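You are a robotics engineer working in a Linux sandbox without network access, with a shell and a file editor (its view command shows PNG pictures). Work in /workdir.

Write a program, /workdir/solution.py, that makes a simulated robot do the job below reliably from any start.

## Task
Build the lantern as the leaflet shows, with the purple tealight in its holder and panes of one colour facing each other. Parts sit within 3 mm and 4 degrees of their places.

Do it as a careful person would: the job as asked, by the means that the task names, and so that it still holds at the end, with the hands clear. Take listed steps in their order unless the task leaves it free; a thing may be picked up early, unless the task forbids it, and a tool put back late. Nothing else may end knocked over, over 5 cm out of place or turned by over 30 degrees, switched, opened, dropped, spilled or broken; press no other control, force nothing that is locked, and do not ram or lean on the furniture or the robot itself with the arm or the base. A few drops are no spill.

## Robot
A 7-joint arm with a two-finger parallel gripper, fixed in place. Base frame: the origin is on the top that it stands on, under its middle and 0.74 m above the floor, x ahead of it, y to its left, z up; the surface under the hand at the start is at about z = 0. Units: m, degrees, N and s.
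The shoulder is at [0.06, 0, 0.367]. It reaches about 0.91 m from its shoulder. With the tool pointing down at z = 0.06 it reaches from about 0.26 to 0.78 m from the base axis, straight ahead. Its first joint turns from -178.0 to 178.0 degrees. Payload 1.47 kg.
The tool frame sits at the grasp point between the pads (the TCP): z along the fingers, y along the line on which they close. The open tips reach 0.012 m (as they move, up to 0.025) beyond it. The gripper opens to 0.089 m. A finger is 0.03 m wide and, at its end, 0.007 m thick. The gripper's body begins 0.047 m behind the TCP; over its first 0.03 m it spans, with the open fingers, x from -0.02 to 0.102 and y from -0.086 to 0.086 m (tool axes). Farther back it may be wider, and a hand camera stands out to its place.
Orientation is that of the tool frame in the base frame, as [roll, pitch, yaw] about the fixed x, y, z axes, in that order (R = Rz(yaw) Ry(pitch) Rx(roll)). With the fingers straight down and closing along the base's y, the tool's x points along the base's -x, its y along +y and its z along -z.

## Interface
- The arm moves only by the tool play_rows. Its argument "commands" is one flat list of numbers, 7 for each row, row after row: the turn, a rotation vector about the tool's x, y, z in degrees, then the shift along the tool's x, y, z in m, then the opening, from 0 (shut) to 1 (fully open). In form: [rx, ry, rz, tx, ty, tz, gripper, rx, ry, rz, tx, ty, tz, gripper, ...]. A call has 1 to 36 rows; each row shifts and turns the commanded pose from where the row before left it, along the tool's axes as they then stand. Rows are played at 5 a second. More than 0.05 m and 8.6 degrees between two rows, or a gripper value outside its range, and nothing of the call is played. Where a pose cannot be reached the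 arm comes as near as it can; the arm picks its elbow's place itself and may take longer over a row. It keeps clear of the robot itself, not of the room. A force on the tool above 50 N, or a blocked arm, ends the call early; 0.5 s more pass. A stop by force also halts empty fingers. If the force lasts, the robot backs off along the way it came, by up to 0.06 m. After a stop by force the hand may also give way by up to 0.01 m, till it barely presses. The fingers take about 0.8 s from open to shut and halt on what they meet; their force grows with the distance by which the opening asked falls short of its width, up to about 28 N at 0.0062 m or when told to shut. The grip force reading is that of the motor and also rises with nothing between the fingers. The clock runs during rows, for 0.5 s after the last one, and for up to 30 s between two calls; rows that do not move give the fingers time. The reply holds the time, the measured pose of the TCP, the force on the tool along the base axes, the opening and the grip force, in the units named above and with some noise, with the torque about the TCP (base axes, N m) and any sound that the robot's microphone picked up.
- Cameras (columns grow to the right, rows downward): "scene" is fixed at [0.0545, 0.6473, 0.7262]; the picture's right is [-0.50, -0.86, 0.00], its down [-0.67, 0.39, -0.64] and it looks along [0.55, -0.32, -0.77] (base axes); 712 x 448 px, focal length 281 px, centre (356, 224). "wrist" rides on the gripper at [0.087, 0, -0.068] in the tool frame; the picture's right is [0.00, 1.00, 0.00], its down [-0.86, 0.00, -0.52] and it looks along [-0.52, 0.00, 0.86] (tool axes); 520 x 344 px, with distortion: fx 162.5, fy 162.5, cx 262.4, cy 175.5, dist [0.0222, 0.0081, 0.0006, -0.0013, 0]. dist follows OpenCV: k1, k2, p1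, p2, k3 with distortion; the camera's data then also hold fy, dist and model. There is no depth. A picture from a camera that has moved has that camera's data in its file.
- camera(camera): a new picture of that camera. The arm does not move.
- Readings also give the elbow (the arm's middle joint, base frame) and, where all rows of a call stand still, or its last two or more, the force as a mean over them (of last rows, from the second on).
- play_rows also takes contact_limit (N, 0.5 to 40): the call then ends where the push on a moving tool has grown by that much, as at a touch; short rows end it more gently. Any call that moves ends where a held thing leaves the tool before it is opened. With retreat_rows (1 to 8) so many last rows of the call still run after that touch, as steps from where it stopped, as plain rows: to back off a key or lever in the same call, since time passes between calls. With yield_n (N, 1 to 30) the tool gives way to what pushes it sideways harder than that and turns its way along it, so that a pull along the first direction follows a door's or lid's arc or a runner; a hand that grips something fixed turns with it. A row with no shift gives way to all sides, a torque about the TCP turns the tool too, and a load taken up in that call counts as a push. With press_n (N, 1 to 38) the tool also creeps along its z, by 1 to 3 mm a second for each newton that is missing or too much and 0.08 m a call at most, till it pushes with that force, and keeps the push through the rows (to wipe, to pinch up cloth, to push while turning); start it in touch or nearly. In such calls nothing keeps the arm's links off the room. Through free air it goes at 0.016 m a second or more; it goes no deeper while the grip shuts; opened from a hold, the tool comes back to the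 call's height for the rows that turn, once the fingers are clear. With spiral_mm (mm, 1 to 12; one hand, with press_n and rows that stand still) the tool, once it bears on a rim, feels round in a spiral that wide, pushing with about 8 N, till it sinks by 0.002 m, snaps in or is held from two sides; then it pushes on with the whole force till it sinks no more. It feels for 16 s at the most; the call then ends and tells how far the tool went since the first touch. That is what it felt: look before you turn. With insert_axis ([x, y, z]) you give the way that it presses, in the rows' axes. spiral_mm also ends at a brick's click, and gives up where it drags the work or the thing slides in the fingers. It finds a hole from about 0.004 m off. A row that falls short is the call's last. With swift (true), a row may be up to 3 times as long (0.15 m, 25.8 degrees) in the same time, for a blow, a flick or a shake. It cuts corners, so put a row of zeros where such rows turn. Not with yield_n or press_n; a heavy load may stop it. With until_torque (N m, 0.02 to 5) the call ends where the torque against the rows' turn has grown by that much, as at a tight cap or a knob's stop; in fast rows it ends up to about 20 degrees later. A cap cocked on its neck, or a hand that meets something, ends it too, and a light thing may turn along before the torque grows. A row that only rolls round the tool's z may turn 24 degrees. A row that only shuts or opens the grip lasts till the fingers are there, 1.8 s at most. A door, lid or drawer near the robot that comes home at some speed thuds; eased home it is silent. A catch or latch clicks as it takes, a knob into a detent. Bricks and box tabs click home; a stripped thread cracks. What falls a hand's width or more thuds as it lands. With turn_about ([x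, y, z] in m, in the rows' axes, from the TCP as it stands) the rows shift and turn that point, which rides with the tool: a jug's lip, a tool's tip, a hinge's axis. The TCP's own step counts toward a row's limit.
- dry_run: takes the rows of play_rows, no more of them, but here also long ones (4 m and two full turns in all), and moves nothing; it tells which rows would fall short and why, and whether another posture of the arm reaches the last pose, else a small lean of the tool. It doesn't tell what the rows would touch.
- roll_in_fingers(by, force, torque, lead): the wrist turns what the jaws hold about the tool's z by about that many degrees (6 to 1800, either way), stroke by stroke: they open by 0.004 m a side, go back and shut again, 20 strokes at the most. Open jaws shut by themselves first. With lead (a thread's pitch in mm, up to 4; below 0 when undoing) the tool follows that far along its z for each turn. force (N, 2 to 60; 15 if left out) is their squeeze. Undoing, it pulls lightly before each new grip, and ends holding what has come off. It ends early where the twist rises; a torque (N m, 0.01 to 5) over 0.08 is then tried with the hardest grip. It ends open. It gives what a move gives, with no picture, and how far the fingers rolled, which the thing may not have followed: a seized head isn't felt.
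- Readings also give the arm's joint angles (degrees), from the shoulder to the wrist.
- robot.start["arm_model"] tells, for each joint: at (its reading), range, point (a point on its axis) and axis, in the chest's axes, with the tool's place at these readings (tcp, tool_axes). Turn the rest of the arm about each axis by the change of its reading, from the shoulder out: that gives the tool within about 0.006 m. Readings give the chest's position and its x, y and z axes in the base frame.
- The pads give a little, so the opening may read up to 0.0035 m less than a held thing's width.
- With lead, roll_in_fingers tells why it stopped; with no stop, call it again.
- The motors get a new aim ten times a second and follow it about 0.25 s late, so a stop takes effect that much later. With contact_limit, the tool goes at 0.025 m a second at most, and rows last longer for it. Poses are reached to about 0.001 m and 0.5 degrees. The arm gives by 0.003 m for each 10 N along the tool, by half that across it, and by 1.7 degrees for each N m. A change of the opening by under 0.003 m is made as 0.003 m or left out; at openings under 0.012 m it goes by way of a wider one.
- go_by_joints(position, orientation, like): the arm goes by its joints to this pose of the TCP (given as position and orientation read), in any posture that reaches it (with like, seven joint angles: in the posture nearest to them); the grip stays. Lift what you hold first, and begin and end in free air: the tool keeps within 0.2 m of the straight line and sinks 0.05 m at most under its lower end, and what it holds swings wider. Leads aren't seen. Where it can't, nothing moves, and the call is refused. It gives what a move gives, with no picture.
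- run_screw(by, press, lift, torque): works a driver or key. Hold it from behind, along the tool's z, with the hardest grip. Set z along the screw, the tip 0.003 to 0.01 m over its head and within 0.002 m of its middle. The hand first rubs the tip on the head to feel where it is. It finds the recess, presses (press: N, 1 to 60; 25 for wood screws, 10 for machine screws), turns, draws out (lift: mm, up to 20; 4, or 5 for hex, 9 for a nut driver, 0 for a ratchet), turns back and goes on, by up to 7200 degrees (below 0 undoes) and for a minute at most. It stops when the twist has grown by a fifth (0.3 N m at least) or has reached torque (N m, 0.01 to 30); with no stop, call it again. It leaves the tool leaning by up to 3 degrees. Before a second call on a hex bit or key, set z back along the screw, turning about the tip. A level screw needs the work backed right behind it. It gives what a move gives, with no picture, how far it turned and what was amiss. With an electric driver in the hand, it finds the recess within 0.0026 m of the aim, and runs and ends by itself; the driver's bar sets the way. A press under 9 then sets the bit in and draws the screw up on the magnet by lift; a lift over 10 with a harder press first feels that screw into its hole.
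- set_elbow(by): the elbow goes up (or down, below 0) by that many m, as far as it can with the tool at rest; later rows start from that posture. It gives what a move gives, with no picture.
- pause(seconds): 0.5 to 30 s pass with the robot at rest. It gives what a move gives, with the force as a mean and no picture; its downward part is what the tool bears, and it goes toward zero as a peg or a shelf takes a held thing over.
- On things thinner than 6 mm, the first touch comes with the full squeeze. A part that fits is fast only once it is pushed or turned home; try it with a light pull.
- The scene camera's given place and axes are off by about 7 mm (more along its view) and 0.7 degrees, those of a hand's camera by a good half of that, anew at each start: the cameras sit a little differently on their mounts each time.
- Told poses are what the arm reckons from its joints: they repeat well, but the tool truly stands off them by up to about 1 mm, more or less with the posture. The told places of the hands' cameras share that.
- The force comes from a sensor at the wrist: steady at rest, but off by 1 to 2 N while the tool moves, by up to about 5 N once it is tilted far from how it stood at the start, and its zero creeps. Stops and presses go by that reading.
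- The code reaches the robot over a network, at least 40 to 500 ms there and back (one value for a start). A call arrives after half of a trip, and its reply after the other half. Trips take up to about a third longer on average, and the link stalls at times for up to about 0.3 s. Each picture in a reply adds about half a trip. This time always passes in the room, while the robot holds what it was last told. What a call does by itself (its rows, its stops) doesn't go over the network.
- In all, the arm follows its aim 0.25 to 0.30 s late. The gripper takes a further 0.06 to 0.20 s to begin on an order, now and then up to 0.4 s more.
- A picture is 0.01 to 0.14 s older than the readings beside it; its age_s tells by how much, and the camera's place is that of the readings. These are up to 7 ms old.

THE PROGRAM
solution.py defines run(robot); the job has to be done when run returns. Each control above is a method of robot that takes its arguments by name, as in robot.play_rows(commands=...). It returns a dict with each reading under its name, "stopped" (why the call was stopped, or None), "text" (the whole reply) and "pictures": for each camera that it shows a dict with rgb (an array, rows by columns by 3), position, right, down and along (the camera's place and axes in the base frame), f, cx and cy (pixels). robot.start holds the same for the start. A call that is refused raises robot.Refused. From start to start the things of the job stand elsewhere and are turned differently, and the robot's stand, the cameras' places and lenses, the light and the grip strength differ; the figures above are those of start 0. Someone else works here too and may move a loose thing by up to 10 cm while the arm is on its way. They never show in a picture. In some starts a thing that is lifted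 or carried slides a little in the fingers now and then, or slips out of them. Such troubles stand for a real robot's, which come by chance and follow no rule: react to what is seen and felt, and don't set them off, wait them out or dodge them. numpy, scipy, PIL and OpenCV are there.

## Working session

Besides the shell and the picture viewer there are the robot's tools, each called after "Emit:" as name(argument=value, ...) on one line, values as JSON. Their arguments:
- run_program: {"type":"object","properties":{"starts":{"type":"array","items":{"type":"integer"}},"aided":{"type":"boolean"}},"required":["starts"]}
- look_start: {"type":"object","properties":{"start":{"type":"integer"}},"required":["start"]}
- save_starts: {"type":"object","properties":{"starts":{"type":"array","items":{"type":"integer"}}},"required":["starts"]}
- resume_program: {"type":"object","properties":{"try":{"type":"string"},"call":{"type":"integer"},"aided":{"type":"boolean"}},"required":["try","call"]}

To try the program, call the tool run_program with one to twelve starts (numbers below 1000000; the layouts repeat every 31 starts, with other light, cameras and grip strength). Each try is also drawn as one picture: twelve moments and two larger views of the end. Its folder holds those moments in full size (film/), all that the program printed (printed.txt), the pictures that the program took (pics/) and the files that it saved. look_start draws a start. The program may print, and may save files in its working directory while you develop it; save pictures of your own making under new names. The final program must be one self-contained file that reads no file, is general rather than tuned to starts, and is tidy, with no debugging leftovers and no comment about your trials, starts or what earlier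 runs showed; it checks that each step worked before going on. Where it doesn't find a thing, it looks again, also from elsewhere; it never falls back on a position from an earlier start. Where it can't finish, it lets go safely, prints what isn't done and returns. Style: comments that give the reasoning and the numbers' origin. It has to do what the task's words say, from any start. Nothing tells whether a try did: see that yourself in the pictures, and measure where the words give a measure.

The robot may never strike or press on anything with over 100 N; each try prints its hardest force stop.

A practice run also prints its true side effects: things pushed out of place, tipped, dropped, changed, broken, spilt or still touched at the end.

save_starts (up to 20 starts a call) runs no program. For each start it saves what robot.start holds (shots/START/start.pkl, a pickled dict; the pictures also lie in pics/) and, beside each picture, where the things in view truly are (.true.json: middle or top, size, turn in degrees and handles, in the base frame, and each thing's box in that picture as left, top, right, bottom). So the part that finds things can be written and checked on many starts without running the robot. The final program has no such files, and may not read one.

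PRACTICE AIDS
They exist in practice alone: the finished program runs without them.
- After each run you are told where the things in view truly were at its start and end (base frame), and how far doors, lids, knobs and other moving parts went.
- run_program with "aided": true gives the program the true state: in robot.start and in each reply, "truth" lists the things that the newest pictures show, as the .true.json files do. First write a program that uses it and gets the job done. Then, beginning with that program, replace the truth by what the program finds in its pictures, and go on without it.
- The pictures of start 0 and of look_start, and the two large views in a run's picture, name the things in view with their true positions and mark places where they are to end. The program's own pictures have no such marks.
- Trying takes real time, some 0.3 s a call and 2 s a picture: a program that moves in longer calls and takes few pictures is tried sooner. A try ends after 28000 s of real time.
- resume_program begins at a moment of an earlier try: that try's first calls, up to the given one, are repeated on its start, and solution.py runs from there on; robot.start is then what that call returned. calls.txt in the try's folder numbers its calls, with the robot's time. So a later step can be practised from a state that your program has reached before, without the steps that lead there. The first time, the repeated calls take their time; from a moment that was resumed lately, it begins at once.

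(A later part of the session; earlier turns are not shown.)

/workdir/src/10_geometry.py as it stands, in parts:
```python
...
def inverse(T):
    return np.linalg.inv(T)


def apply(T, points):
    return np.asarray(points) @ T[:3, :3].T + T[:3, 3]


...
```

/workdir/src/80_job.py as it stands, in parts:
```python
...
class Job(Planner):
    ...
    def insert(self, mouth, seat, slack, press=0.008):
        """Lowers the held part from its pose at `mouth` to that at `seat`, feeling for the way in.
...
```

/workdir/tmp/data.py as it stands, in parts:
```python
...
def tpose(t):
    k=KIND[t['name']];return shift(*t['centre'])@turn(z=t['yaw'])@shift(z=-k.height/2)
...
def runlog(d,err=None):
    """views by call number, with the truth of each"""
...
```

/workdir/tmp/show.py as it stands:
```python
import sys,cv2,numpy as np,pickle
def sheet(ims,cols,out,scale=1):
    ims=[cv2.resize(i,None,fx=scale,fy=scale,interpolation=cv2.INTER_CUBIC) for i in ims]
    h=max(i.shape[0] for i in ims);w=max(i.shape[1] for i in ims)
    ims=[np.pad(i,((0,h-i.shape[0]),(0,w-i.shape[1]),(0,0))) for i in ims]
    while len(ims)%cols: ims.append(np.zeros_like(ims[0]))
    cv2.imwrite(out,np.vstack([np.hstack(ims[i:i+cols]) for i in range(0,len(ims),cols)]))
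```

```bash
cd /workdir && cat src/80_job.py; cat tmp/rec.py tmp/aid.py tmp/data.py tmp/pics.py; ls; ls tries 2>/dev/null
```

```text
# --------------------------------------------------------------------------
# The job
# --------------------------------------------------------------------------

SETBACKS = 12       # after so many, the job is given up
# Where to feel for a seat, in mm along and across the jaws' faces. The jaws centre a part
# between them, so it is less sure along them.
FEELING = [(0, 0), (1.5, 0), (-1.5, 0), (0, 1.5), (0, -1.5), (3, 0), (-3, 0), (1.5, 1.5), (-1.5, -1.5),
           (1.5, -1.5), (-1.5, 1.5), (4.5, 0), (-4.5, 0), (0, 3), (0, -3)]


class Job(Planner):

    def __init__(self, robot):
        super().__init__(robot)
        self.taken_from = None
        self.stuck = 0                      # setbacks since a part last went in

    def holding(self):
        """The pads give by up to 3.5 mm; shut on nothing, the jaws read under 1 mm."""
        return self.arm.gap > max(0.0012, self.grip.width - 0.005)

    def feel(self, T, step, force):
        """Goes to T in short rows, unless something is touched first; returns whether it was."""
        stopped = self.arm.line(T, step, contact_limit=force)
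        if self.held and not self.holding():
            raise Trouble(f"the {self.held.kind.name} has slipped out of the fingers")
        return bool(stopped)

    def reach(self, T, gap, name):
        """Brings the fingers, that far open, to T."""
        self.arm.grip(gap)
        if not self.travel(T):
            raise Trouble(f"there is no clear way to the {name}")

    def pick(self, part, plan):
        arm, kind, grip = self.arm, part.kind, plan.grip
        T = plan.pose @ grip.pose
        note("pick", kind.name, "tool lean", 180 - lean(T), "in part", 180 - lean(grip.pose), "at target", 180 - lean(plan.target @ grip.pose), "drop", plan.drop)
        self.reach(hover(T), grip.opening, kind.name)
        self.expect(part)
        self.missed.append(T)
        self.grip = grip
        if self.feel(T, 0.003, 6):
            raise Trouble(f"the fingers met something beside the {kind.name}")
        arm.settle(T)
        off = inverse(T) @ arm.pose
        if clearance(T @ hand_boxes(grip.width)[FINGERS], self.obstacles(part)) < MM and lean(plan.pose) > 80:
            # For a flat pane, feel what it lies on; the tips come forward as they close.
            self.feel(shift(z=-0.006) @ T, 0.0005, 3)
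            self.move(shift(z=fingertip(grip.width) - fingertip(grip.opening) + 0.0002) @ arm.aim)
        arm.grip(0)
        note("  gripped", arm.gap * 1000, off[:3, 3] * 1000, rotvec(off), arm.reading["force"])
        if not self.holding() or arm.gap > grip.width + 0.003:
            raise Trouble(f"the jaws did not close on the {kind.name} as they should")
        self.missed.pop()
        self.loose.remove(part)
        self.held, self.taken_from = part, plan.pose
        # The jaws have centred the part; along their faces it lies as the tool's pose tells.
        self.grip = grip._replace(pose=grip.pose @ shift(off[0, 3], 0, off[2, 3]) @ turn(y=rotvec(off)[1]))
        self.check(arm.line(hover(arm.aim, kind.lift), step=0.004))

    def carry(self, T):
        if not self.holding():
            raise Trouble(f"the {self.held.kind.name} has slipped out of the fingers")
        if not self.travel(T):
            raise Trouble(f"there is no clear way for the {self.held.kind.name}")

    def insert(self, mouth, seat, slack, press=0.008):
        """Lowers the held part from its pose at `mouth` to that at `seat`, feeling for the way in.

        It is aimed `press` deeper, so that it stops by touch.
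        """
        arm, kind, grip = self.arm, self.held.kind, self.grip.pose
        jaws = bearing((mouth @ grip)[:3, 1])
        for along, across in FEELING:
            aside = shift(*MM * (along * unit(jaws + 90) + across * unit(jaws)))
            above, entered, near, end = (shift(z=z) @ aside @ T @ grip for z, T in (
                (0.008, mouth), (-0.005, mouth), (0.008, seat), (-press, seat)))
            touched = self.feel(above, 0.003, 5)
            if not touched:
                arm.settle(above, point=inverse(grip)[:3, 3])
            for T, step, force in ((entered, 0.001, kind.push), (near, 0.003, 9), (end, 0.001, kind.push)):
                if not touched and T[2, 3] < arm.aim[2, 3]:
                    touched = self.feel(T, step, force)
            height = (arm.pose @ inverse(grip) - seat)[2, 3]
            note("  try", along, across, touched, "height", height * 1000, arm.reading["force"])
            if press and not touched:
                raise Trouble(f"the {kind.name} found nothing to rest on")
            if height < slack:
                return
            self.move(shift(z=max(0.004, above[2, 3] - arm.aim[2, 3])) @ arm.aim)
        raise Trouble(f"the {kind.name} does not go in")

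    def let_go(self, pose=None):
        """Opens the jaws and draws them off the part, which is then taken to lie at `pose`."""
        if pose is not None:
            self.held.pose = pose
            self.loose.append(self.held)
        grip, self.held, self.grip = self.grip, None, None
        self.arm.grip(grip.opening)
        self.move(hover(self.arm.aim))

    def way_in(self, kind, seat):
        """A part's poses at its seat's mouth and in its seat, on the parts as they now stand."""
        mouth = seat.copy()
        if kind in (TEALIGHT, CAP):
            mouth[:2, 3] = self.built[-1].pose[:2, 3]
            seat = mouth
        elif kind is FRAME or isinstance(kind, Pane):
            posts = [inverse(seat) @ part.pose for part in self.built if part.kind is POST]
            posts = [T for T in posts if kind is FRAME or abs(T[1, 3]) < 0.02]
            feet, tops = (np.array([apply(T, (0, 0, z)) for T in posts]) @ (1, 1j, 0)
                          for z in (0, POST.height))
            note("  tops", (tops - feet).real * 1000, (tops - feet).imag * 1000)
            middle = tops.mean()
            spin = np.angle(np.vdot(feet, tops - middle), deg=True)
            mouth = seat @ shift(middle.real, middle.imag) @ turn(z=spin)
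        return shift(z=kind.entry) @ mouth, seat

    def place(self, plan):
        kind, place = self.held.kind, inverse(self.base.pose) @ plan.target
        self.carry(over(plan.target, self.grip, kind.entry))
        # The frame hides the base from a hand that holds the cap.
        self.refit_built(self.built[-1] if kind is CAP else self.base, [self.picture()])
        mouth, seat = self.way_in(kind, self.base.pose @ place)
        self.insert(mouth, shift(z=plan.drop) @ seat, kind.slack, press=0 if plan.drop else 0.008)
        self.let_go(seat)

    def set_down(self, target):
        self.carry(hover(target @ self.grip.pose, self.held.kind.lift))
        self.insert(shift(z=0.014) @ target, target, slack=0.009)      # a rack is 15 mm deep
        self.let_go(target)

    def straighten_posts(self):
        """Posts lean by up to 3 degrees in their sockets; a light pinch at the top rights them."""
        for _ in range(2):
            pinched = False
            for post in [part for part in self.built if part.kind is POST]:
                corner = np.sign((inverse(self.base.pose) @ post.pose)[:2, 3])
                top = self.base.pose @ shift(*corner * CORNER, 0.010 + POST.height)
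                off = apply(inverse(top) @ post.pose, (0, 0, POST.height))[:2]
                for axis in np.flatnonzero(np.abs(off) > 0.0015):
                    # The top 6 mm, to stay over the panes.
                    places = turned((90 - 90 * axis, 270 - 90 * axis), shift(z=-0.006))
                    obstacles = self.obstacles(post)
                    cost, grip = min(((grip.cost + self.strain(top @ grip.pose, grip, obstacles), grip)
                                      for grip in grips(places, 0.016, SLIGHT)), key=by_cost)
                    note("pinch", off * 1000, axis, cost)
                    if cost < np.inf:
                        self.pinch(top @ grip.pose, grip)
                        pinched = True
            if not pinched:
                return
            self.measure_lantern()

    def pinch(self, T, grip):
        self.reach(hover(T, 0.025), grip.opening, "posts")
        self.grip = grip
        if not self.feel(T, 0.002, 5):
            self.arm.settle(T)
            self.arm.grip(grip.width + 0.0005)
        self.let_go()

    def adopt(self, part):
        """Counts a part as built in, if it has been measured to sit in one of its open places."""
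        places = self.places[part.kind]
        for index, place in enumerate(places):
            off, angle, pose = part.misfit(self.base.pose @ place)
            note("  misfit", off * 1000, angle) if off < 0.02 else None
            if off < 0.003 and angle < 4:
                del places[index]
                part.pose = pose
                self.loose.remove(part)
                self.built.append(part)
                self.stuck = 0
                return True
        return False

    def set_aside(self, part):
        """Moves a part to where it is easier to take; returns False if there is no way to."""
        plan = self.plan_set_down(part)
        if plan:
            self.pick(part, plan)
            self.set_down(plan.target)
        return bool(plan)

    def build_in(self, kind):
        """Brings one part of a kind to its place, and sees that it sits there."""
        # The nearest first, since it may lie on the lantern; another if that keeps failing.
        parts = sorted((part for part in self.loose if part.kind is kind),
                       key=lambda part: np.linalg.norm(part.middle - self.base.middle))
        part = parts[self.stuck // 3 % len(parts)]
        if kind is FRAME or isinstance(kind, Pane):
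            self.straighten_posts()
        for _ in range(5):
            self.inspect(part)
            if self.adopt(part):
                return
            plan = self.plan_to_seat(part)
            if plan:
                break
            if not self.set_aside(part):
                other = self.in_the_way(part)
                self.inspect(other)
                if not self.set_aside(other):
                    raise Trouble(f"a {other.kind.name} is in the way of the {kind.name}")
        else:
            raise Trouble(f"the {kind.name} can't be taken the right way")
        self.pick(part, plan)
        self.place(plan)
        self.measure_lantern(self.inspect(part))
        if not self.adopt(part):
            raise Trouble(f"the {kind.name} does not sit in its place")

    def free_hand(self):
        """Puts back what is still held, or else lowers it onto what is below, and opens the jaws."""
        if self.held and self.holding():
            try:
                self.set_down(self.taken_from)
            except Trouble as trouble:
                print(f"Could not put it back: {trouble}.")
                if self.held and self.holding():
                    self.feel(shift(z=-self.arm.aim[2, 3]) @ self.arm.aim, 0.002, 4)
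        if self.grip:
            self.let_go()

    def build(self):
        """After any setback the hand is freed and the table looked over anew, from other places."""
        for setback in range(SETBACKS):
            try:
                self.free_hand() if setback else self.arm.stand_up()
                self.survey(stagger=(0, 12, -12)[setback % 3])
                if len(self.built) > 1:
                    self.measure_lantern()
                elif self.calibrate(self.look_round(self.base, (-135, -45, 45, 135))) < 0.5:
                    raise Trouble("the base is not where it was seen")
                for kind, places in self.places.items():
                    while places:
                        self.build_in(kind)
                return
            except (Trouble, self.robot.Refused) as trouble:
                print(f"Setback: {trouble}.")
                note("SETBACK", trouble)
                self.stuck += 1

    def withdraw(self):
        try:
            self.free_hand()
            self.travel(self.eased(self.arm.aim, 0.32))
        except (Trouble, self.robot.Refused) as trouble:
            print(f"Could not withdraw: {trouble}.")


def run(robot):
    job = Job(robot)
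    job.build()
    job.withdraw()
    left = [f"{len(places)} {kind.name}" for kind, places in job.places.items() if places]
    print(f"Not done; still to go in: {', '.join(left)}." if left else "The lantern is built.")


class Recorder:
    def __init__(s, robot):
        s._r = robot; s.start = robot.start; s.Refused = robot.Refused; s.log = [("start", {}, robot.start)]
    def __getattr__(s, name):
        def call(**kw):
            try: r = getattr(s._r, name)(**kw)
            except s.Refused as e:
                s.log.append((name, kw, str(e))); raise
            s.log.append((name, kw, r)); return r
        return call
    def save(s):
        import pickle
        pickle.dump(s.log, open("log.pkl", "wb"))

NOTES=[]
def note(*a):
    f=lambda v: ('%.2f'%v if isinstance(v,float) else '['+' '.join('%.1f'%x for x in np.ravel(v))+']' if isinstance(v,(np.ndarray,list)) else str(v))
    NOTES.append('%d '%(len(REC.log)-1)+' '.join(f(v) for v in a))
KINDS={'lantern base':BASE,'candle holder':HOLDER,'purple tealight':TEALIGHT,'corner post':POST,'top frame':FRAME,'chimney cap':CAP,'orange pane':ORANGE,'green pane':GREEN}
def err(part):
    """estimate less the truth, from the newest pictures that show the part"""
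    best=None;n=0
    for name,kw,r in REC.log[::-1]:
        if name!='camera': continue
        n+=1
        for t in r.get('truth',[]):
            if KINDS.get(t['name']) is part.kind and t.get('size'):
                d=(part.middle-t['centre'])*1000
                if best is None or np.linalg.norm(d)<np.linalg.norm(best[0])-1: best=d,t
        if n>=8 or (best and np.linalg.norm(best[0])<20): break
    if not best: return '<L%.0f>'%lean(part.pose)
    d,t=best
    return '<%.0f %.0f %.0f L%.0f/%d%s>'%(*d,lean(part.pose),t['tilt'],' y%.0f'%wrap(bearing(part.pose[:3,0])-t['yaw'],360 if part.kind is POST else 90) if part.kind.alike is not ALL_ROUND and lean(part.pose)<20 else '')
_run=run
def run(robot):
    global REC
    import traceback,time
    REC=Recorder(robot)
    try: _run(REC)
    except Exception as e:
        note(traceback.format_exc()[-900:]);print(NOTES[-1])
    finally:
        note('cpu',time.process_time());REC.save();open('notes.txt','w').write('\n'.join(NOTES)+'\n')
import sys;sys.path.insert(0,'/workdir/tmp')
import pickle,glob,os
def load_src(*names):
    g={}
    fs=sorted(glob.glob('/workdir/src/*.py'))
    for f in fs: exec(compile(open(f).read(),f,'exec'),g)
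    return g
globals().update(load_src())
from show import sheet
np.set_printoptions(precision=2,suppress=True,linewidth=170)
def tool_of(r):
    T=shift(*r['position']);T[:3,:3]=Rotation.from_euler('xyz',r['orientation'],degrees=True).as_matrix();return T
def dataset(d):
    L=pickle.load(open(d+'/log.pkl','rb'));tags=dict((i,t) for t,i in L[-1][1]);truth=L[-1][2]
    err=np.zeros(6);V={}
    for i,(n,kw,r) in enumerate(L[:-1]):
        if 'position' in r: last=r
        if i in tags: V.setdefault(tags[i],[]).append(View(r['pictures']['wrist'],tool_of(last),last['finger_gap'],err))
    return V,truth,err,L
DS=sorted(glob.glob('/workdir/runs/008_*')+glob.glob('/workdir/runs/009_*'),key=lambda s:int(s.split('start')[1]))
def bgr(v): return v.rgb[:,:,::-1].astype(np.uint8).copy()
KIND={'lantern base':BASE,'candle holder':HOLDER,'purple tealight':TEALIGHT,'corner post':POST,'top frame':FRAME,'chimney cap':CAP,'orange pane':ORANGE,'green pane':GREEN}
def tpose(t):
    k=KIND[t['name']];return shift(*t['centre'])@turn(z=t['yaw'])@shift(z=-k.height/2)
def tboxes(truth,skip=None): return [tpose(t)@b for t in truth if t['name'] in KIND and t is not skip and 'pane' not in t['name'] for b in KIND[t['name']].boxes]
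def calib(V,truth):
    t=[t for t in truth if t['name']=='lantern base'][0]
    return fit(BASE,tpose(t),V['base'],[.01,.01,.0002,.05,.05,5],tboxes(truth,t),(10,6,4,3,2,1.5,1.5),None,[.003,.003,.007]+[.4]*3)
def crop(v,k,T,half=40,z=4,draw=True,others=()):
    c=v.project(apply(T,[0,0,k.height/2]));M=np.array([[z,0,z*(half-c[0])],[0,z,z*(half-c[1])]],float)
    im=cv2.warpAffine(bgr(v),M,(int(2*half*z),)*2,flags=cv2.INTER_CUBIC)
    if draw:
        rows=k.edges(apply(inverse(T),v.eye));rows=rows[v.sees(apply(T,rows[:,:3]),others)]
        for p in v.project(apply(T,rows[:,:3])): cv2.circle(im,tuple(np.round((M@[*p,1])*16).astype(int)),16,(255,255,0),-1,cv2.LINE_AA,4)
    return im
def runlog(d,err=None):
    """views by call number, with the truth of each"""
    L=pickle.load(open(d+'/log.pkl','rb'));err=np.zeros(6) if err is None else err;V={}
    for i,(n,kw,r) in enumerate(L):
        if isinstance(r,str): continue
        if 'position' in r: last=r
        if n=='camera' and 'wrist' in r['pictures']:
            V[i]=View(r['pictures']['wrist'],tool_of(last),last['finger_gap'],err);V[i].truth=r.get('truth',[]);V[i].joints=np.array(last['joint angles'])
    return V,err,L
def named(v,n): return [t for t in v.truth if t['name'].endswith(n)]
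def surveys():
    out=[]
    for d in sorted(glob.glob('/workdir/runs/00[89]_*')+glob.glob('/workdir/runs/01[12]_*')):
        L=pickle.load(open(d+'/log.pkl','rb'));err=np.zeros(6);vs=[];truth={}
        for n,kw,r in L:
            if not isinstance(r,dict): continue
            if 'position' in r: last=r
            if n=='camera':
                vs.append(View(r['pictures']['wrist'],tool_of(last),last['finger_gap'],err))
            for t in r.get('truth',[]):
                if 'size' in t: truth[(t['name'],tuple(t['centre']))]=t
            if len(vs)==3: break
        out.append((os.path.basename(d),vs,list(truth.values())))
    return out
def survey_of(d,first=0,n=8):
    V,err,L=runlog(d);keys=[k for k in V if k>=first][:n];truth={}
    for k in keys:
        for t in V[k].truth:
            if t.get('size'): truth[(t['name'],tuple(t['centre']))]=t
    st=L[0][2]
    return [V[k] for k in keys],list(truth.values()),st,err
def table_of(st):
    T=tool_of(st);return find_table([View(st['pictures'][c],T,.089,np.zeros(6)) for c in ('scene','wrist')],T)
from data import *
# usage: pics.py out-cols run:call,call ...
ims=[]
for a in sys.argv[2:]:
    r,cs=a.split(':');V,e,L=runlog('/workdir/runs/'+r)
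    for c in cs.split(','):
        k=min([k for k in V if k>=int(c)] or [max(V)]);im=bgr(V[k]);cv2.putText(im,'%s %d'%(r[-8:],k),(5,20),0,.6,(0,255,255),2);ims.append(im)
sheet(ims,int(sys.argv[1]),'/workdir/tmp/a.png')
lib0.py
mk.sh
old
pics
runs
shots
solution.py
src
start0
tmp
```

```bash
cd /workdir && ls runs | tail -30; cat runs/018_start0/notes.txt | cut -c1-150 | head -150
```

```text
012_start3
012_start4
012_start5
012_start6
012_start7
013_start6
014_start31
014_start32
014_start33
014_start34
014_start35
014_start36
014_start37
014_start38
015_start37
016_start8
017_start12
017_start31
017_start32
017_start33
017_start36
017_start37
017_start38
017_start42
018_start0
018_start1
018_start12
018_start3
018_start5
018_start6
23 found base 0.40/<2 1 0 L0/0 y-0>
23 calibrated [-0.3 1.2 7.8] [-0.0 0.0 0.2] 0.94 <-0 0 0 L0/0 y-0>
23 found holder 0.39/<1 -0 1 L16/14>
23 found tealight 0.63/<1 -1 -0 L1/0>
23 found cap 0.18/<-1 -1 0 L1/0>
23 found top frame 0.21/<0 0 -0 L0/0 y0>
23 found orange pane 0.22/<0 0 -1 L2/2 y-0> 0.16/<-0 0 -0 L2/2 y0>
23 found green pane 0.26/<1 1 -0 L0/2 y0> 0.25/<-0 0 -1 L2/2 y-0>
23 found post 0.25/<0 -1 -0 L0/0 y89> 0.24/<0 -0 -0 L0/0 y0> 0.21/<-0 -0 -2 L2/0 y-43> 0.15/<2 -0 13 L1/0 y67>
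32 calibrated [-0.0 1.2 8.2] [-0.0 -0.0 0.1] 0.92 <-0 1 0 L0/0 y-0>
41 measured holder 0.89 colour 0.84 <0 1 1 L15/14> 3
41   plans 450 4.77
41 pick holder tool lean 15.30 in part 30.00 at target 30.00 drop 0.00
45   expect [-0.8 -0.9 -0.9] 0.76 colour 0.75
48   gripped 46.00 [0.1 -0.2 -0.6] [0.1 0.2 0.0] [0.7 -0.4 -0.1]
59   lantern moved [-0.2 -0.2 0.1] -0.01 1.00
62   try 0 0 True height 1.57 [-0.3 0.2 0.3]
79 measured holder 0.90 colour 0.83 <-0 1 1 L4/0> 3
79   lantern moved [0.6 -0.0 -0.1] -0.05 0.94
79   misfit 0.68 3.73
92 measured tealight 1.00 colour 0.81 <0 -0 -0 L0/0> 3
92   plans 1533 3.55
92 pick tealight tool lean 0.00 in part 0.00 at target 0.01 drop 0.00
98   expect [0.2 -0.8 -1.3] 1.00 colour 0.86
101   gripped 36.30 [0.0 0.1 -0.1] [-0.0 -0.1 -0.1] [0.3 -0.2 0.3]
109   lantern moved [-0.5 0.2 -0.0] -0.01 0.78
114   try 0 0 True height -0.02 [-0.3 -0.1 0.3]
129 measured tealight 0.98 colour 0.82 <-0 0 -0 L0/0> 3
129   lantern moved [0.1 0.1 0.1] 0.04 0.89
129   misfit 0.32 0.20
137 measured post 0.76 colour 0.69 <-0 -4 -3 L1/0 y-46> 2
137   grooves 0.28 <-0 -4 -3 L1/0 y134>
137   plans 59 2.02
137 pick post tool lean 0.67 in part 0.00 at target 0.02 drop 0.00
143   expect [1.3 4.0 0.8] 0.74 colour 0.76
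143 SETBACK the post has been moved
162 found base 0.59/<-0 0 0 L0/0 y-0>
162 found holder
162 found tealight
162 found cap 0.22/<0 -1 0 L1/0>
162 found top frame 0.20/<0 -0 -0 L0/0 y0>
162 found orange pane 0.22/<-0 1 -1 L2/2 y0> 0.15/<-1 0 -1 L2/2 y0>
162 found green pane 0.23/<0 -0 -1 L2/2 y-0> 0.17/<-0 1 19 L2/2 y1>
162 found post 0.28/<0 0 -2 L1/0 y-120> 0.28/<-1 -2 2 L0/0 y73> 0.26/<0 0 -1 L0/0 y-90> 0.26/<-1 -0 0 L1/0 y-25>
167   lantern moved [0.2 -0.2 0.0] -0.07 0.99
175 measured post 0.75 colour 0.76 <2 -1 -5 L0/0 y-102> 2
175   grooves 0.03 <2 -1 -5 L0/0 y-102>
179   grooves 0.02 <2 -1 -5 L0/0 y-102>
184   grooves 0.15 <2 -1 -5 L0/0 y-102>
184   plans 28 0.52
184 pick post tool lean 0.46 in part 0.00 at target 0.02 drop 0.00
190   expect [-3.7 2.0 -0.2] 0.85 colour 0.53
190 SETBACK the post has been moved
207 found base 0.59/<-0 0 -0 L0/0 y-0>
207 found holder
207 found tealight
207 found cap 0.22/<0 -1 -1 L2/0>
207 found top frame 0.22/<-0 -0 -0 L1/0 y1>
207 found orange pane 0.20/<0 1 -1 L0/2 y1> 0.16/<-1 1 -1 L2/2 y-0>
207 found green pane 0.27/<0 -0 -2 L2/2 y0> 0.24/<-1 -0 -1 L2/2 y0>
207 found post 0.33/<-0 -1 -1 L0/0 y91> 0.32/<-0 1 -1 L0/0 y-8> 0.30/<2 0 -2 L1/0 y-33> 0.25/<-1 -0 1 L1/0 y-111>
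212   lantern moved [0.1 0.1 -0.1] -0.10 1.00
219 measured post 0.75 colour 0.76 <0 -2 6 L1/0 y-51> 2
219   grooves 0.00 <0 -2 6 L1/0 y39>
222   grooves 0.66 <0 -2 6 L1/0 y129>
222   plans 56 0.73
222 pick post tool lean 0.78 in part 0.00 at target 0.02 drop 0.00
227   expect [1.1 -0.4 -0.4] 0.57 colour 0.93
229   gripped 22.50 [-0.2 -0.1 -0.1] [0.1 -0.2 -0.1] [0.1 -0.3 0.1]
229 SETBACK the jaws did not close on the post as they should
250 found base 0.56/<-0 -0 -0 L0/0 y-0>
250 found holder
250 found tealight
250 found cap 0.19/<-0 -1 -0 L2/0>
250 found top frame 0.19/<-0 -0 -1 L1/0 y1>
250 found orange pane 0.21/<-0 0 -1 L2/2 y-0> 0.17/<-1 0 -1 L2/2 y0>
250 found green pane 0.25/<-1 -0 -3 L2/2 y0> 0.25/<1 1 -3 L0/2 y0>
250 found post 0.28/<0 -1 -1 L0/0 y87> 0.27/<2 -2 14 L0/0 y-49> 0.27/<0 -0 -1 L0/0 y0> 0.23/<-1 -0 -0 L1/0 y55>
255   lantern moved [-0.2 -0.3 0.0] 0.07 1.00
264 measured post 0.75 colour 0.59 <0 -5 -6 L0/0 y49> 2
264   grooves 0.19 <0 -5 -6 L0/0 y-41>
264   plans 24 1.88
264 pick post tool lean 0.20 in part 0.00 at target 0.02 drop 0.00
269   expect [1.5 2.6 0.8] 0.85 colour 0.88
275   gripped 22.50 [0.3 -0.2 0.5] [-0.1 -0.0 -0.0] [-0.4 2.1 -0.1]
275 SETBACK the jaws did not close on the post as they should
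296 found base 0.59/<0 0 0 L0/0 y-0>
296 found holder
296 found tealight
296 found cap 0.22/<-0 -0 0 L2/0>
296 found top frame 0.21/<0 -0 -0 L0/0 y0>
296 found orange pane 0.22/<0 1 -0 L1/2 y0> 0.16/<-0 1 -1 L1/2 y0>
296 found green pane 0.23/<0 -0 -0 L2/2 y0> 0.16/<-0 1 18 L2/2 y1>
296 found post 0.28/<1 -0 -2 L1/0 y-120> 0.28/<0 -0 -1 L0/0 y-90> 0.27/<-1 -1 15 L0/0 y70> 0.25/<-0 -1 0 L1/0 y-24>
301   lantern moved [-0.1 0.2 -0.0] -0.03 1.00
310 measured post 0.74 colour 0.66 <2 -2 -6 L1/0 y-8> 2
310   grooves 0.28 <2 -2 -6 L1/0 y-8>
310   plans 24 0.64
310 pick post tool lean 0.68 in part 0.00 at target 0.02 drop 0.00
315   expect [-2.7 2.3 -0.1] 0.82 colour 0.38
321   gripped 16.80 [0.1 0.2 -0.7] [-0.2 0.3 -0.1] [-1.4 0.6 -0.2]
330   lantern moved [0.3 -0.0 -0.0] -0.05 0.63
331   try 0 0 True height 31.78 [0.2 0.0 -3.6]
333   try 1.50 0 True height 33.38 [-0.4 -0.1 -2.4]
335   try -1.50 0 True height 33.28 [-0.8 0.6 -0.8]
337   try 0 1.50 True height 33.08 [0.1 -0.1 -0.4]
339   try 0 -1.50 True height 32.68 [0.1 -0.2 -1.7]
341   try 3 0 True height 32.48 [-0.1 -0.5 -2.2]
343   try -3 0 True height 35.38 [-0.9 -0.6 -0.1]
345   try 1.50 1.50 True height 32.78 [-0.5 1.0 -0.9]
347   try -1.50 -1.50 True height 32.58 [-0.4 0.4 -1.9]
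349   try 1.50 -1.50 True height 34.18 [-0.1 0.4 -0.6]
351   try -1.50 1.50 True height 33.48 [-0.5 0.0 -1.0]
353   try 4.50 0 True height 36.98 [-0.2 -0.3 -0.4]
355   try -4.50 0 True height 36.58 [-0.7 0.1 -1.2]
357   try 0 3 True height 32.78 [0.2 -0.8 -1.8]
359   try 0 -3 True height 34.18 [0.1 0.0 -4.9]
360 SETBACK the post does not go in
378   try 0 0 True height 12.99 [-0.6 -0.4 1.1]
391   try 1.50 0 True height 12.09 [-0.5 -0.3 0.4]
399   try -1.50 0 True height 11.00 [-0.2 0.4 -0.4]
412   try 0 1.50 True height 9.59 [0.2 0.0 0.2]
418   try 0 -1.50 True height 8.30 [-0.2 0.1 0.5]
437 found base 0.59/<-0 0 -0 L0/0 y-0>
437 found holder
437 found tealight
437 found cap 0.23/<1 1 -0 L1/0>
437 found top frame 0.21/<0 0 -1 L1/0 y1>
437 found orange pane 0.20/<-0 -0 -2 L2/2 y0> 0.16/<-0 0 -1 L2/2 y0>
437 found green pane 0.26/<0 -0 -2 L2/2 y-0> 0.26/<-0 -0 -2 L2/2 y-0>
437 found post 0.42/<-0 0 1 L91/90> 0.40/<0 0 1 L90/90> 0.29/<1 -0 0 L9/9 y-2> 0.28/<-0 0 -0 L5/5 y76>
442   lantern moved [-0.1 -0.2 0.0] 0.02 0.99
448 measured post 0.82 colour 0.59 <-0 -0 1 L90/90> 2
448   grooves 0.10 <-0 -0 0 L90/90>
448   plans 0
448   plans 1 11.09
448   plans 44 0.09
448 pick post tool lean 10.00 in part 100.00 at target 100.00 drop 0.00
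455   expect [-0.1 0.2 0.1] 0.73 colour 0.53
465   gripped 16.00 [0.7 0.1 -0.1] [0.2 0.4 -0.4] [-0.1 0.2 0.0]
487   try 0 0 True height -0.17 [-0.2 -0.6 0.5]
499 measured post 0.89 colour 0.77 <0 -1 0 L0/180 y90> 2
499   grooves 0.13 <0 -1 0 L0/180 y90>
499   plans 44 0.10
499 pick post tool lean 0.13 in part 0.00 at target 0.02 drop 0.00
504   expect [-0.3 0.2 -0.3] 0.99 colour 0.78
512   gripped 16.00 [0.0 0.2 -0.4] [0.3 -0.1 -0.0] [0.2 -0.2 -0.7]
520   lantern moved [0.1 -0.2 0.0] -0.01 0.96
531   try 0 0 True height -0.01 [-0.1 0.2 0.7]
542 measured post 0.83 colour 0.89 <0 -1 0 L1/180 y90> 2
```

View /workdir/start0/pics/000_scene.png

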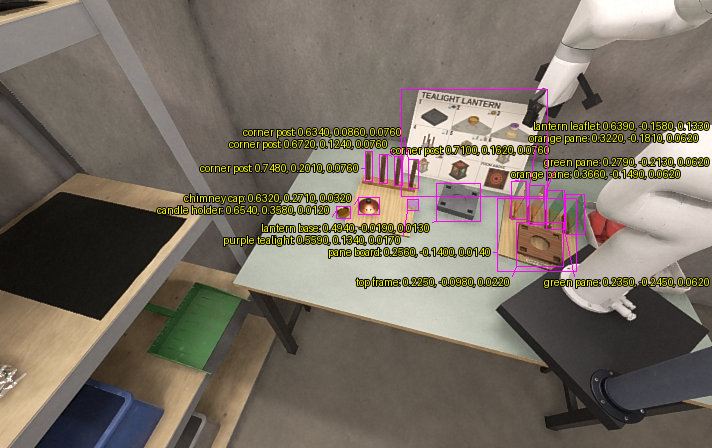

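```bash
cd /workdir && python tmp/pics.py 2 018_start0:134,137,143,307 && python - <<'E'
import sys;sys.path.insert(0,'tmp')
from data import *
V,e,L=runlog('runs/018_start0')
for t in V[137].truth: print(t)
E
```

```text
{'name': 'lantern base', 'centre': [0.494, -0.019, 0.013], 'size': [0.126, 0.126, 0.026], 'yaw': -144.0, 'tilt': 0, 'foot_top_z': [0.0, 0.026]}
{'name': 'corner post', 'centre': [0.748, 0.201, 0.076], 'size': [0.016, 0.016, 0.13], 'yaw': 45.0, 'tilt': 0, 'foot_top_z': [0.011, 0.141]}
{'name': 'orange pane', 'centre': [0.366, -0.149, 0.062], 'size': [0.084, 0.003, 0.105], 'yaw': -54.0, 'tilt': 2, 'foot_top_z': [0.009, 0.114]}
{'name': 'corner post', 'centre': [0.71, 0.162, 0.076], 'size': [0.016, 0.016, 0.13], 'yaw': 135.0, 'tilt': 0, 'foot_top_z': [0.011, 0.141]}
{'name': 'green pane', 'centre': [0.279, -0.213, 0.062], 'size': [0.084, 0.003, 0.105], 'yaw': -54.0, 'tilt': 2, 'foot_top_z': [0.009, 0.114]}
{'name': 'corner post', 'centre': [0.672, 0.124, 0.076], 'size': [0.016, 0.016, 0.13], 'yaw': 45.0, 'tilt': 0, 'foot_top_z': [0.011, 0.141]}
{'name': 'orange pane', 'centre': [0.322, -0.181, 0.062], 'size': [0.084, 0.003, 0.105], 'yaw': -54.0, 'tilt': 2, 'foot_top_z': [0.009, 0.114]}
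{'name': 'corner post', 'centre': [0.634, 0.086, 0.076], 'size': [0.016, 0.016, 0.13], 'yaw': 135.0, 'tilt': 0, 'foot_top_z': [0.011, 0.141]}
{'name': 'green pane', 'centre': [0.235, -0.245, 0.062], 'size': [0.084, 0.003, 0.105], 'yaw': -54.0, 'tilt': 2, 'foot_top_z': [0.009, 0.114]}
{'name': 'candle holder', 'centre': [0.494, -0.019, 0.029], 'size': [0.046, 0.046, 0.014], 'yaw': 72.0, 'tilt': 0, 'foot_top_z': [0.022, 0.036]}
{'name': 'purple tealight', 'centre': [0.494, -0.018, 0.036], 'size': [0.038, 0.038, 0.015], 'yaw': 9.0, 'tilt': 0, 'foot_top_z': [0.028, 0.043]}
{'name': 'top frame', 'centre': [0.225, -0.098, 0.022], 'size': [0.124, 0.124, 0.011], 'yaw': -144.0, 'tilt': 0, 'foot_top_z': [0.016, 0.027]}
{'name': 'chimney cap', 'centre': [0.631, 0.271, 0.032], 'size': [0.076, 0.076, 0.045], 'yaw': 45.0, 'tilt': 0, 'foot_top_z': [0.009, 0.054]}
{'name': 'lantern leaflet', 'centre': [0.639, -0.158, 0.133], 'size': [0.42, 0.193, 0.265], 'yaw': -139.0, 'tilt': 0, 'foot_top_z': [0.0, 0.265]}
{'name': 'post board', 'centre': [0.626, 0.208, 0.013], 'size': [0.22, 0.26, 0.025], 'yaw': -135.0, 'tilt': 0, 'foot_top_z': [0.0, 0.025]}
```

View /workdir/tmp/a.png

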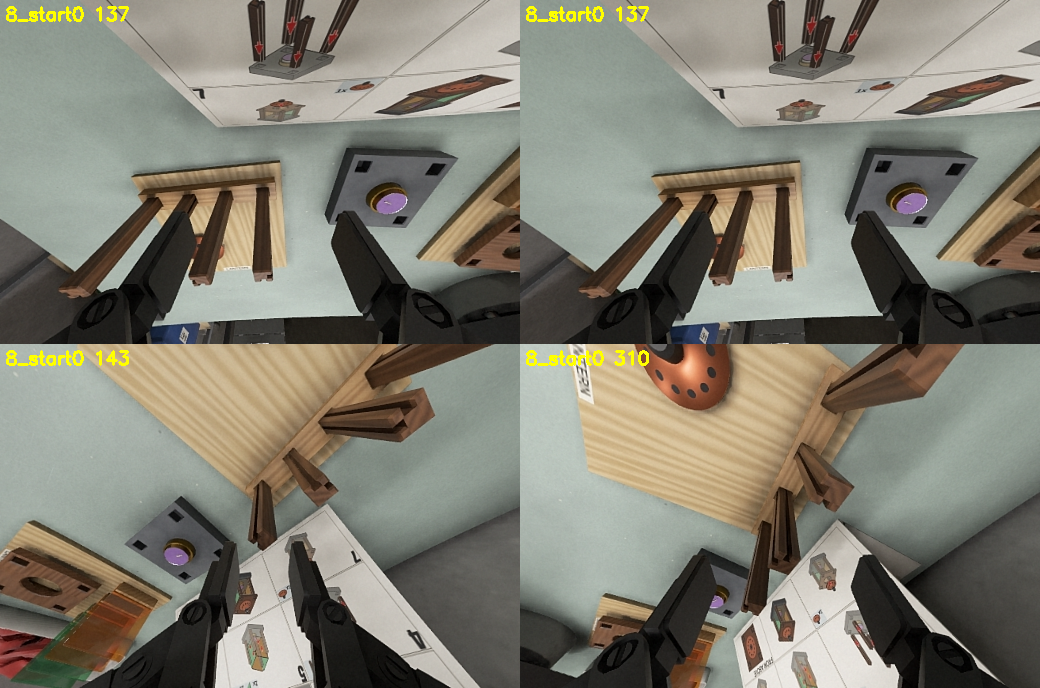

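```bash
cd /workdir && for s in 1 3 6 12; do echo "== $s"; grep -E "pinch|  post |tops|try|pick|SETBACK" runs/018_start$s/notes.txt | awk '/pinch|pane/{f=1} f' | cut -c1-100 | head -48; done
```

```text
== 1
432 pick orange pane tool lean 1.88 in part 0.00 at target 0.02 drop 0.00
453   tops [-1.5 0.0] [1.7 2.5]
465   try 0 0 True height -0.09 [-0.1 0.3 -0.3]
475   post [50.2 -46.8 140.0] 0.60 <-0 -2 -0 L1/1 y179>
475   post [-46.0 -45.8 139.7] 0.69 <-1 -2 -0 L1/0 y178>
475   post [45.1 47.9 139.4] 0.58 <-0 -2 -1 L2/0 y178>
475   post [-46.5 47.3 139.6] 0.65 <0 -1 -1 L1/0 y179>
475 pinch [4.2 -0.8] 0 1.17
490 pinch [-0.9 1.9] 1 0.14
501   post [45.7 -46.6 140.0] 0.94 <-0 -1 -0 L1/0 y-179>
501   post [-47.3 -46.5 139.7] 0.73 <-1 -1 -1 L1/0 y178>
501   post [46.0 45.3 139.4] 0.93 <0 -1 -1 L1/0 y178>
501   post [-46.2 46.5 139.6] 0.73 <1 -1 -1 L1/0 y178>
508 pick orange pane tool lean 2.43 in part 0.00 at target 0.02 drop 0.00
530   tops [-1.6 -1.2] [0.2 1.0]
541   try 0 0 True height 0.16 [0.7 0.3 0.3]
551   post [46.5 -46.2 140.0] 0.91 <-0 -1 -0 L0/0 y-180>
551   post [-45.9 -43.5 139.7] 0.69 <0 1 -1 L2/0 y178>
551   post [48.0 44.7 139.4] 0.55 <0 -1 -1 L0/0 y178>
551   post [-45.3 44.9 139.7] 0.81 <0 -0 -1 L0/0 y179>
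551 SETBACK the orange pane does not sit in its place
579   post [46.2 -46.6 140.0] 0.92 <-0 -1 -0 L0/0 y-179>
579   post [-46.5 -46.7 139.8] 0.69 <-1 -1 -1 L1/0 y178>
579   post [46.5 45.2 139.4] 0.91 <0 -1 -1 L1/0 y177>
579   post [-46.0 46.0 139.7] 0.74 <1 0 -1 L0/0 y178>
586 pick orange pane tool lean 8.93 in part 0.00 at target 0.03 drop 0.00
590 SETBACK the orange pane has been moved
614 SETBACK a orange pane was not found
638   post [46.1 -46.2 140.0] 0.91 <-0 -1 -0 L1/0 y-179>
638   post [-46.4 -46.3 139.8] 0.72 <-0 -1 -1 L1/0 y178>
638   post [46.5 45.5 139.4] 0.89 <0 -1 -1 L1/0 y177>
638   post [-46.0 46.3 139.6] 0.70 <1 0 -1 L1/0 y178>
646 pick orange pane tool lean 1.61 in part 0.00 at target 0.03 drop 0.00
661   tops [1.1 0.9] [-0.4 -0.8]
671   try 0 0 True height 123.27 [0.3 0.9 0.5]
676   try 1.50 0 True height 10.77 [0.5 1.1 0.7]
686   post [46.1 -47.9 140.0] 0.91 <-1 -1 -0 L1/0 y-180>
686   post [-46.4 -47.7 139.8] 0.83 <-1 -1 -1 L0/0 y178>
686   post [46.5 44.7 139.4] 0.79 <0 -1 -1 L1/0 y178>
686   post [-55.3 49.8 139.2] 0.25 <1 5 -1 L5/0 y174>
686 SETBACK the orange pane does not sit in its place
715   post [46.1 -46.1 140.0] 0.91 <-0 -1 -1 L1/0 y-179>
715   post [-45.9 -46.2 139.8] 0.74 <-1 -0 -1 L1/0 y179>
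715   post [46.3 45.9 139.4] 0.95 <1 -1 -1 L1/0 y178>
715   post [-50.9 41.0 139.4] 0.31 <53 -45 52 L3/103 y-178>
715 pinch [-4.9 -5.0] 0 1.58
729 pinch [-4.9 -5.0] 1 0.96
740   post [46.3 -46.3 140.0] 0.95 <-0 -0 -1 L1/0 y-179>
== 3
== 6
469 pinch [3.4 1.0] 0 0.47
489   post [46.0 -47.2 140.4] 0.84 <0 -1 0 L0/0 y179>
489   post [-47.6 -46.3 139.6] 0.94 <-1 -1 -0 L1/0 y-180>
489   post [44.4 50.4 139.6] 0.65 <-1 2 -0 L2/0 y178>
489   post [-46.5 45.8 140.4] 0.95 <-1 1 0 L0/0 y-179>
489 pinch [-1.6 -0.3] 0 0.47
500 pinch [-1.6 4.4] 0 0.33
512 pinch [-1.6 4.4] 1 0.01
524   post [45.4 -46.8 140.4] 0.78 <-0 -0 0 L0/0 y179>
524   post [-47.5 -46.3 139.6] 0.93 <-1 -1 -0 L1/0 y180>
524   post [43.8 53.1 139.5] 0.66 <-2 4 -1 L3/0 y178>
524   post [-46.4 45.8 140.3] 0.94 <-1 1 0 L0/0 y-179>
531 pick orange pane tool lean 2.26 in part 0.00 at target 0.02 drop 0.00
552   tops [-0.2 -1.2] [-0.5 -0.2]
561   try 0 0 True height -0.60 [-0.1 0.0 0.7]
569   post [46.3 -46.1 140.4] 0.84 <-0 0 0 L0/0 y179>
569   post [-46.7 -45.7 139.6] 0.83 <-1 0 -0 L0/0 y180>
569   post [46.4 46.2 139.7] 0.72 <-1 1 -0 L1/0 y179>
569   post [-46.1 45.8 140.3] 0.93 <-1 1 0 L0/0 y-179>
575 pick orange pane tool lean 1.90 in part 0.00 at target 0.02 drop 0.00
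594   tops [1.1 0.8] [-0.1 -0.4]
606   try 0 0 True height 0.56 [-0.5 -0.4 0.6]
615   post [45.7 -47.4 140.3] 0.55 <-0 -1 0 L0/0 y179>
615   post [-47.7 -47.2 139.6] 0.67 <-1 -1 -1 L1/0 y-180>
615   post [46.4 45.5 139.6] 0.90 <-0 0 -1 L1/0 y179>
615   post [-46.4 45.5 140.3] 0.79 <-1 -1 0 L0/0 y179>
615 SETBACK the orange pane does not sit in its place
634 SETBACK a orange pane was not found
660   post [46.3 -45.9 140.3] 0.74 <-0 -0 0 L0/0 y179>
660   post [-46.7 -45.8 139.6] 0.76 <-1 -0 -1 L0/0 y180>
660   post [46.7 46.8 139.7] 0.82 <-0 0 -1 L1/0 y180>
660   post [-45.7 46.2 140.3] 0.86 <-1 -0 0 L1/0 y179>
665 SETBACK the orange pane is not where it was seen
694   post [46.3 -46.0 140.4] 0.74 <-0 -1 0 L0/0 y179>
694   post [-46.7 -46.0 139.6] 0.81 <-1 -1 -1 L0/0 y180>
694   post [46.7 46.8 139.7] 0.81 <-0 0 -1 L1/0 y180>
694   post [-46.0 46.1 140.3] 0.87 <-1 -0 0 L0/0 y179>
699 pick orange pane tool lean 2.37 in part 0.00 at target 0.03 drop 0.00
711   tops [-1.3 -0.9] [-0.6 0.0]
720   try 0 0 True height 119.02 [0.0 -0.4 1.2]
730   try 1.50 0 True height 118.82 [-0.1 -0.3 1.1]
743   try -1.50 0 True height 5.32 [-1.0 -0.7 0.4]
752   post [46.5 -46.9 140.4] 0.73 <-0 -0 0 L0/0 y180>
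752   post [-46.5 -46.2 139.6] 0.80 <-1 -0 -1 L0/0 y179>
752   post [49.4 45.1 139.6] 0.80 <-0 -0 -1 L2/1 y-179>
752   post [-45.8 45.3 140.3] 0.85 <-1 0 0 L1/0 y180>
752 SETBACK the orange pane does not sit in its place
771 SETBACK a orange pane was not found
== 12
```

```bash
cd /workdir && python - <<'E'
import sys;sys.path.insert(0,'tmp')
from data import *
for s in (0,1,3,5,6,12):
    L=pickle.load(open(f'runs/018_start{s}/log.pkl','rb'))
    last=None;n=0
    for i,(nm,kw,r) in enumerate(L):
        if isinstance(r,str):
            n+=1
            if n<4: print(s,i,nm,np.round(kw.get('position',0),3),np.round(kw.get('like',0)),'from',last['position'],np.round(last['joint angles']),r[:300])
        elif 'position' in r: last=r
    print(s,len(L),'calls',last['t'],'refused',n)
E
ls -la --time-style=full-iso runs/018_start0 | head; ls -ld --time-style=full-iso runs/017* runs/018*
```

```text
0 807 calls 1325.5 refused 0
1 1623 calls 2456.5 refused 0
3 917 calls 1744.0 refused 0
5 690 go_by_joints [ 0.26 -0.12  0.27] [-33. -42.  -0. 161.   1.  66.  32.] from [0.2569, -0.1588, 0.2632] [-40. -40.  -1. 162.   1.  60.  62.] it found no way there; nothing moved
5 1463 go_by_joints [ 0.16 -0.27  0.33] [-73. -49.  -2. 159.   9.  58. -39.] from [0.1642, -0.2695, 0.3303] [  60.   60. -146.  155.   43.   76.  -70.] it found no way there; nothing moved
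5 1464 go_by_joints [ 0.16 -0.27  0.33] [-73. -49.  -2. 159.   9.  58. -39.] from [0.1642, -0.2695, 0.3303] [  60.   60. -146.  155.   43.   76.  -70.] it found no way there; nothing moved
5 1466 calls 2101.1 refused 4
6 947 calls 1857.2 refused 0
12 811 calls 1345.6 refused 0
total 97028
drwxr-xr-x  4 agent agent     4096 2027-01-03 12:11:26.055389287 +0000 .
drwxr-xr-x 51 agent agent     4096 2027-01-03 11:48:14.111330577 +0000 ..
-rw-r--r--  1 agent agent    17992 1970-01-01 00:00:00.000000000 +0000 calls.txt
drwxr-xr-x  2 agent agent     4096 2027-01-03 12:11:25.975389284 +0000 film
-rw-r--r--  1 agent agent  1649345 1970-01-01 00:00:00.000000000 +0000 film.png
-rw-r--r--  1 agent agent 97543664 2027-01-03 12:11:03.979388356 +0000 log.pkl
-rw-r--r--  1 agent agent    13614 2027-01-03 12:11:03.981354653 +0000 notes.txt
drwxr-xr-x  2 agent agent    20480 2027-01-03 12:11:00.343388203 +0000 pics
-rw-r--r--  1 agent agent      704 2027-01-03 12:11:03.884353244 +0000 printed.txt
drwxr-xr-x 4 agent agent 4096 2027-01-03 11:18:27.655255227 +0000 runs/017_start12
drwxr-xr-x 4 agent agent 4096 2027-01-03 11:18:26.255255168 +0000 runs/017_start31
drwxr-xr-x 4 agent agent 4096 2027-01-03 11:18:34.831255530 +0000 runs/017_start32
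drwxr-xr-x 4 agent agent 4096 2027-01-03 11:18:39.995255748 +0000 runs/017_start33
drwxr-xr-x 4 agent agent 4096 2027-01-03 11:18:39.851255742 +0000 runs/017_start36
drwxr-xr-x 4 agent agent 4096 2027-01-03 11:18:39.443255725 +0000 runs/017_start37
drwxr-xr-x 4 agent agent 4096 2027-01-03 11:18:26.235255168 +0000 runs/017_start38
drwxr-xr-x 4 agent agent 4096 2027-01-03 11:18:26.883255195 +0000 runs/017_start42
drwxr-xr-x 4 agent agent 4096 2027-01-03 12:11:26.055389287 +0000 runs/018_start0
drwxr-xr-x 4 agent agent 4096 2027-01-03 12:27:38.775430315 +0000 runs/018_start1
drwxr-xr-x 4 agent agent 4096 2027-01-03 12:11:36.967389747 +0000 runs/018_start12
drwxr-xr-x 4 agent agent 4096 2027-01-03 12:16:45.135402745 +0000 runs/018_start3
drwxr-xr-x 4 agent agent 4096 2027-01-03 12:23:16.519419253 +0000 runs/018_start5
drwxr-xr-x 4 agent agent 4096 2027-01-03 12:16:21.763401760 +0000 runs/018_start6
```

```bash
cd /workdir && cat > tmp/q1.py <<'E'
import sys;sys.path.insert(0,'tmp')
from data import *
for d in sorted(glob.glob('runs/01[4-8]_*')):
    if not os.path.exists(d+'/log.pkl'): continue
    L=pickle.load(open(d+'/log.pkl','rb'));hist={};base=None
    for i,(nm,kw,r) in enumerate(L):
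        if not isinstance(r,dict) or nm!='camera': continue
        for t in r.get('truth',[]):
            if t['name']=='lantern base': base=tpose(t)
        for t in r.get('truth',[]):
            if t['name']=='corner post' and base is not None and t.get('size'):
                c=apply(inverse(base),t['centre'])
                if abs(c[2]-.075)<.004 and abs(np.abs(c[:2])-.046).max()<.008:
                    h=hist.setdefault(tuple(np.sign(c[:2])),[]);v=t['tilt']
                    if not h or h[-1]!=v: h.append(v)
    if hist: print(d[5:],list(hist.values()))
E
python tmp/q1.py
```

```text
018_start0 [[180], [0], [0]]
018_start1 [[0, 1, 0], [0], [0], [0]]
018_start12 [[0], [0, 5, 0]]
018_start3 [[0], [0], [180]]
018_start5 [[0], [0], [0], [0]]
018_start6 [[0], [0], [0, 1, 0], [0]]
```

```bash
cd /workdir && for d in runs/01[0-7]_*; do echo $d $(ls $d | tr '\n' ' ') $(wc -l < $d/calls.txt) $(tail -1 $d/printed.txt | cut -c1-80); done | cut -c1-200; du -sh runs; df -h . | tail -1
```

```text
runs/010_start0 calls.txt film film.png pics printed.txt solution.py 11 chest axes: [[1.0, 0.0, 0.0], [0.0, 1.0, 0.0], [0.0, 0.0, 1.0]]
runs/011_start15 calls.txt film film.png log.pkl notes.txt pics printed.txt solution.py 502
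runs/012_start0 calls.txt film film.png log.pkl notes.txt pics printed.txt solution.py 26 26 there is no way to grip the holder
runs/012_start1 calls.txt film film.png log.pkl notes.txt pics printed.txt solution.py 43 43 the arm stopped on its way: the held thing left the tool; the commanded pose
runs/012_start2 calls.txt film film.png log.pkl notes.txt pics printed.txt solution.py 67 67 there is no way to grip the tealight
runs/012_start3 calls.txt film film.png log.pkl notes.txt pics printed.txt solution.py 138 138 the holder does not go in
runs/012_start4 calls.txt film film.png log.pkl notes.txt pics printed.txt solution.py 442
runs/012_start5 calls.txt film film.png log.pkl notes.txt pics printed.txt solution.py 209 209 the post sticks
runs/012_start6 calls.txt film film.png log.pkl notes.txt pics printed.txt solution.py 143 143 the arm stopped on its way: the held thing left the tool; the commanded pose
runs/012_start7 calls.txt film film.png log.pkl notes.txt pics printed.txt solution.py 514
runs/013_start6 calls.txt film film.png log.pkl pics printed.txt solution.py 163 {'at': [-37.33, -4.16, 4.26, 131.8, 0.39, 52.37, 146.7], 'range': [[-175.0, 175.
runs/014_start31 calls.txt film film.png log.pkl pics printed.txt solution.py 25
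runs/014_start32 calls.txt film film.png log.pkl pics printed.txt solution.py 25
runs/014_start33 calls.txt film film.png log.pkl pics printed.txt solution.py 25
runs/014_start34 calls.txt film film.png log.pkl pics printed.txt solution.py 26
runs/014_start35 calls.txt film film.png log.pkl pics printed.txt solution.py 25
runs/014_start36 calls.txt film film.png log.pkl pics printed.txt solution.py 26
runs/014_start37 calls.txt film film.png log.pkl pics printed.txt solution.py 21 60 0.52 the arm was blocked; the commanded pose is now the measured one
runs/014_start38 calls.txt film film.png log.pkl pics printed.txt solution.py 28
runs/015_start37 calls.txt film film.png log.pkl pics printed.txt solution.py 17 [ 0.46 -0.23 0.57]
runs/016_start8 calls.txt film film.png log.pkl pics printed.txt solution.py 14 [0.4 0.24 0.56]
runs/017_start12 calls.txt film film.png log.pkl pics printed.txt solution.py 22 8
runs/017_start31 calls.txt film film.png log.pkl pics printed.txt solution.py 20 8
runs/017_start32 calls.txt film film.png log.pkl pics printed.txt solution.py 19 8
runs/017_start33 calls.txt film film.png log.pkl pics printed.txt solution.py 20 8
runs/017_start36 calls.txt film film.png log.pkl pics printed.txt solution.py 21 8
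runs/017_start37 calls.txt film film.png log.pkl pics printed.txt solution.py 22 8
runs/017_start38 calls.txt film film.png log.pkl pics printed.txt solution.py 21 8
runs/017_start42 calls.txt film film.png log.pkl pics printed.txt solution.py 19 8
2.0G	runs
/dev/vda        252G  3.4G   78G   5% /
```

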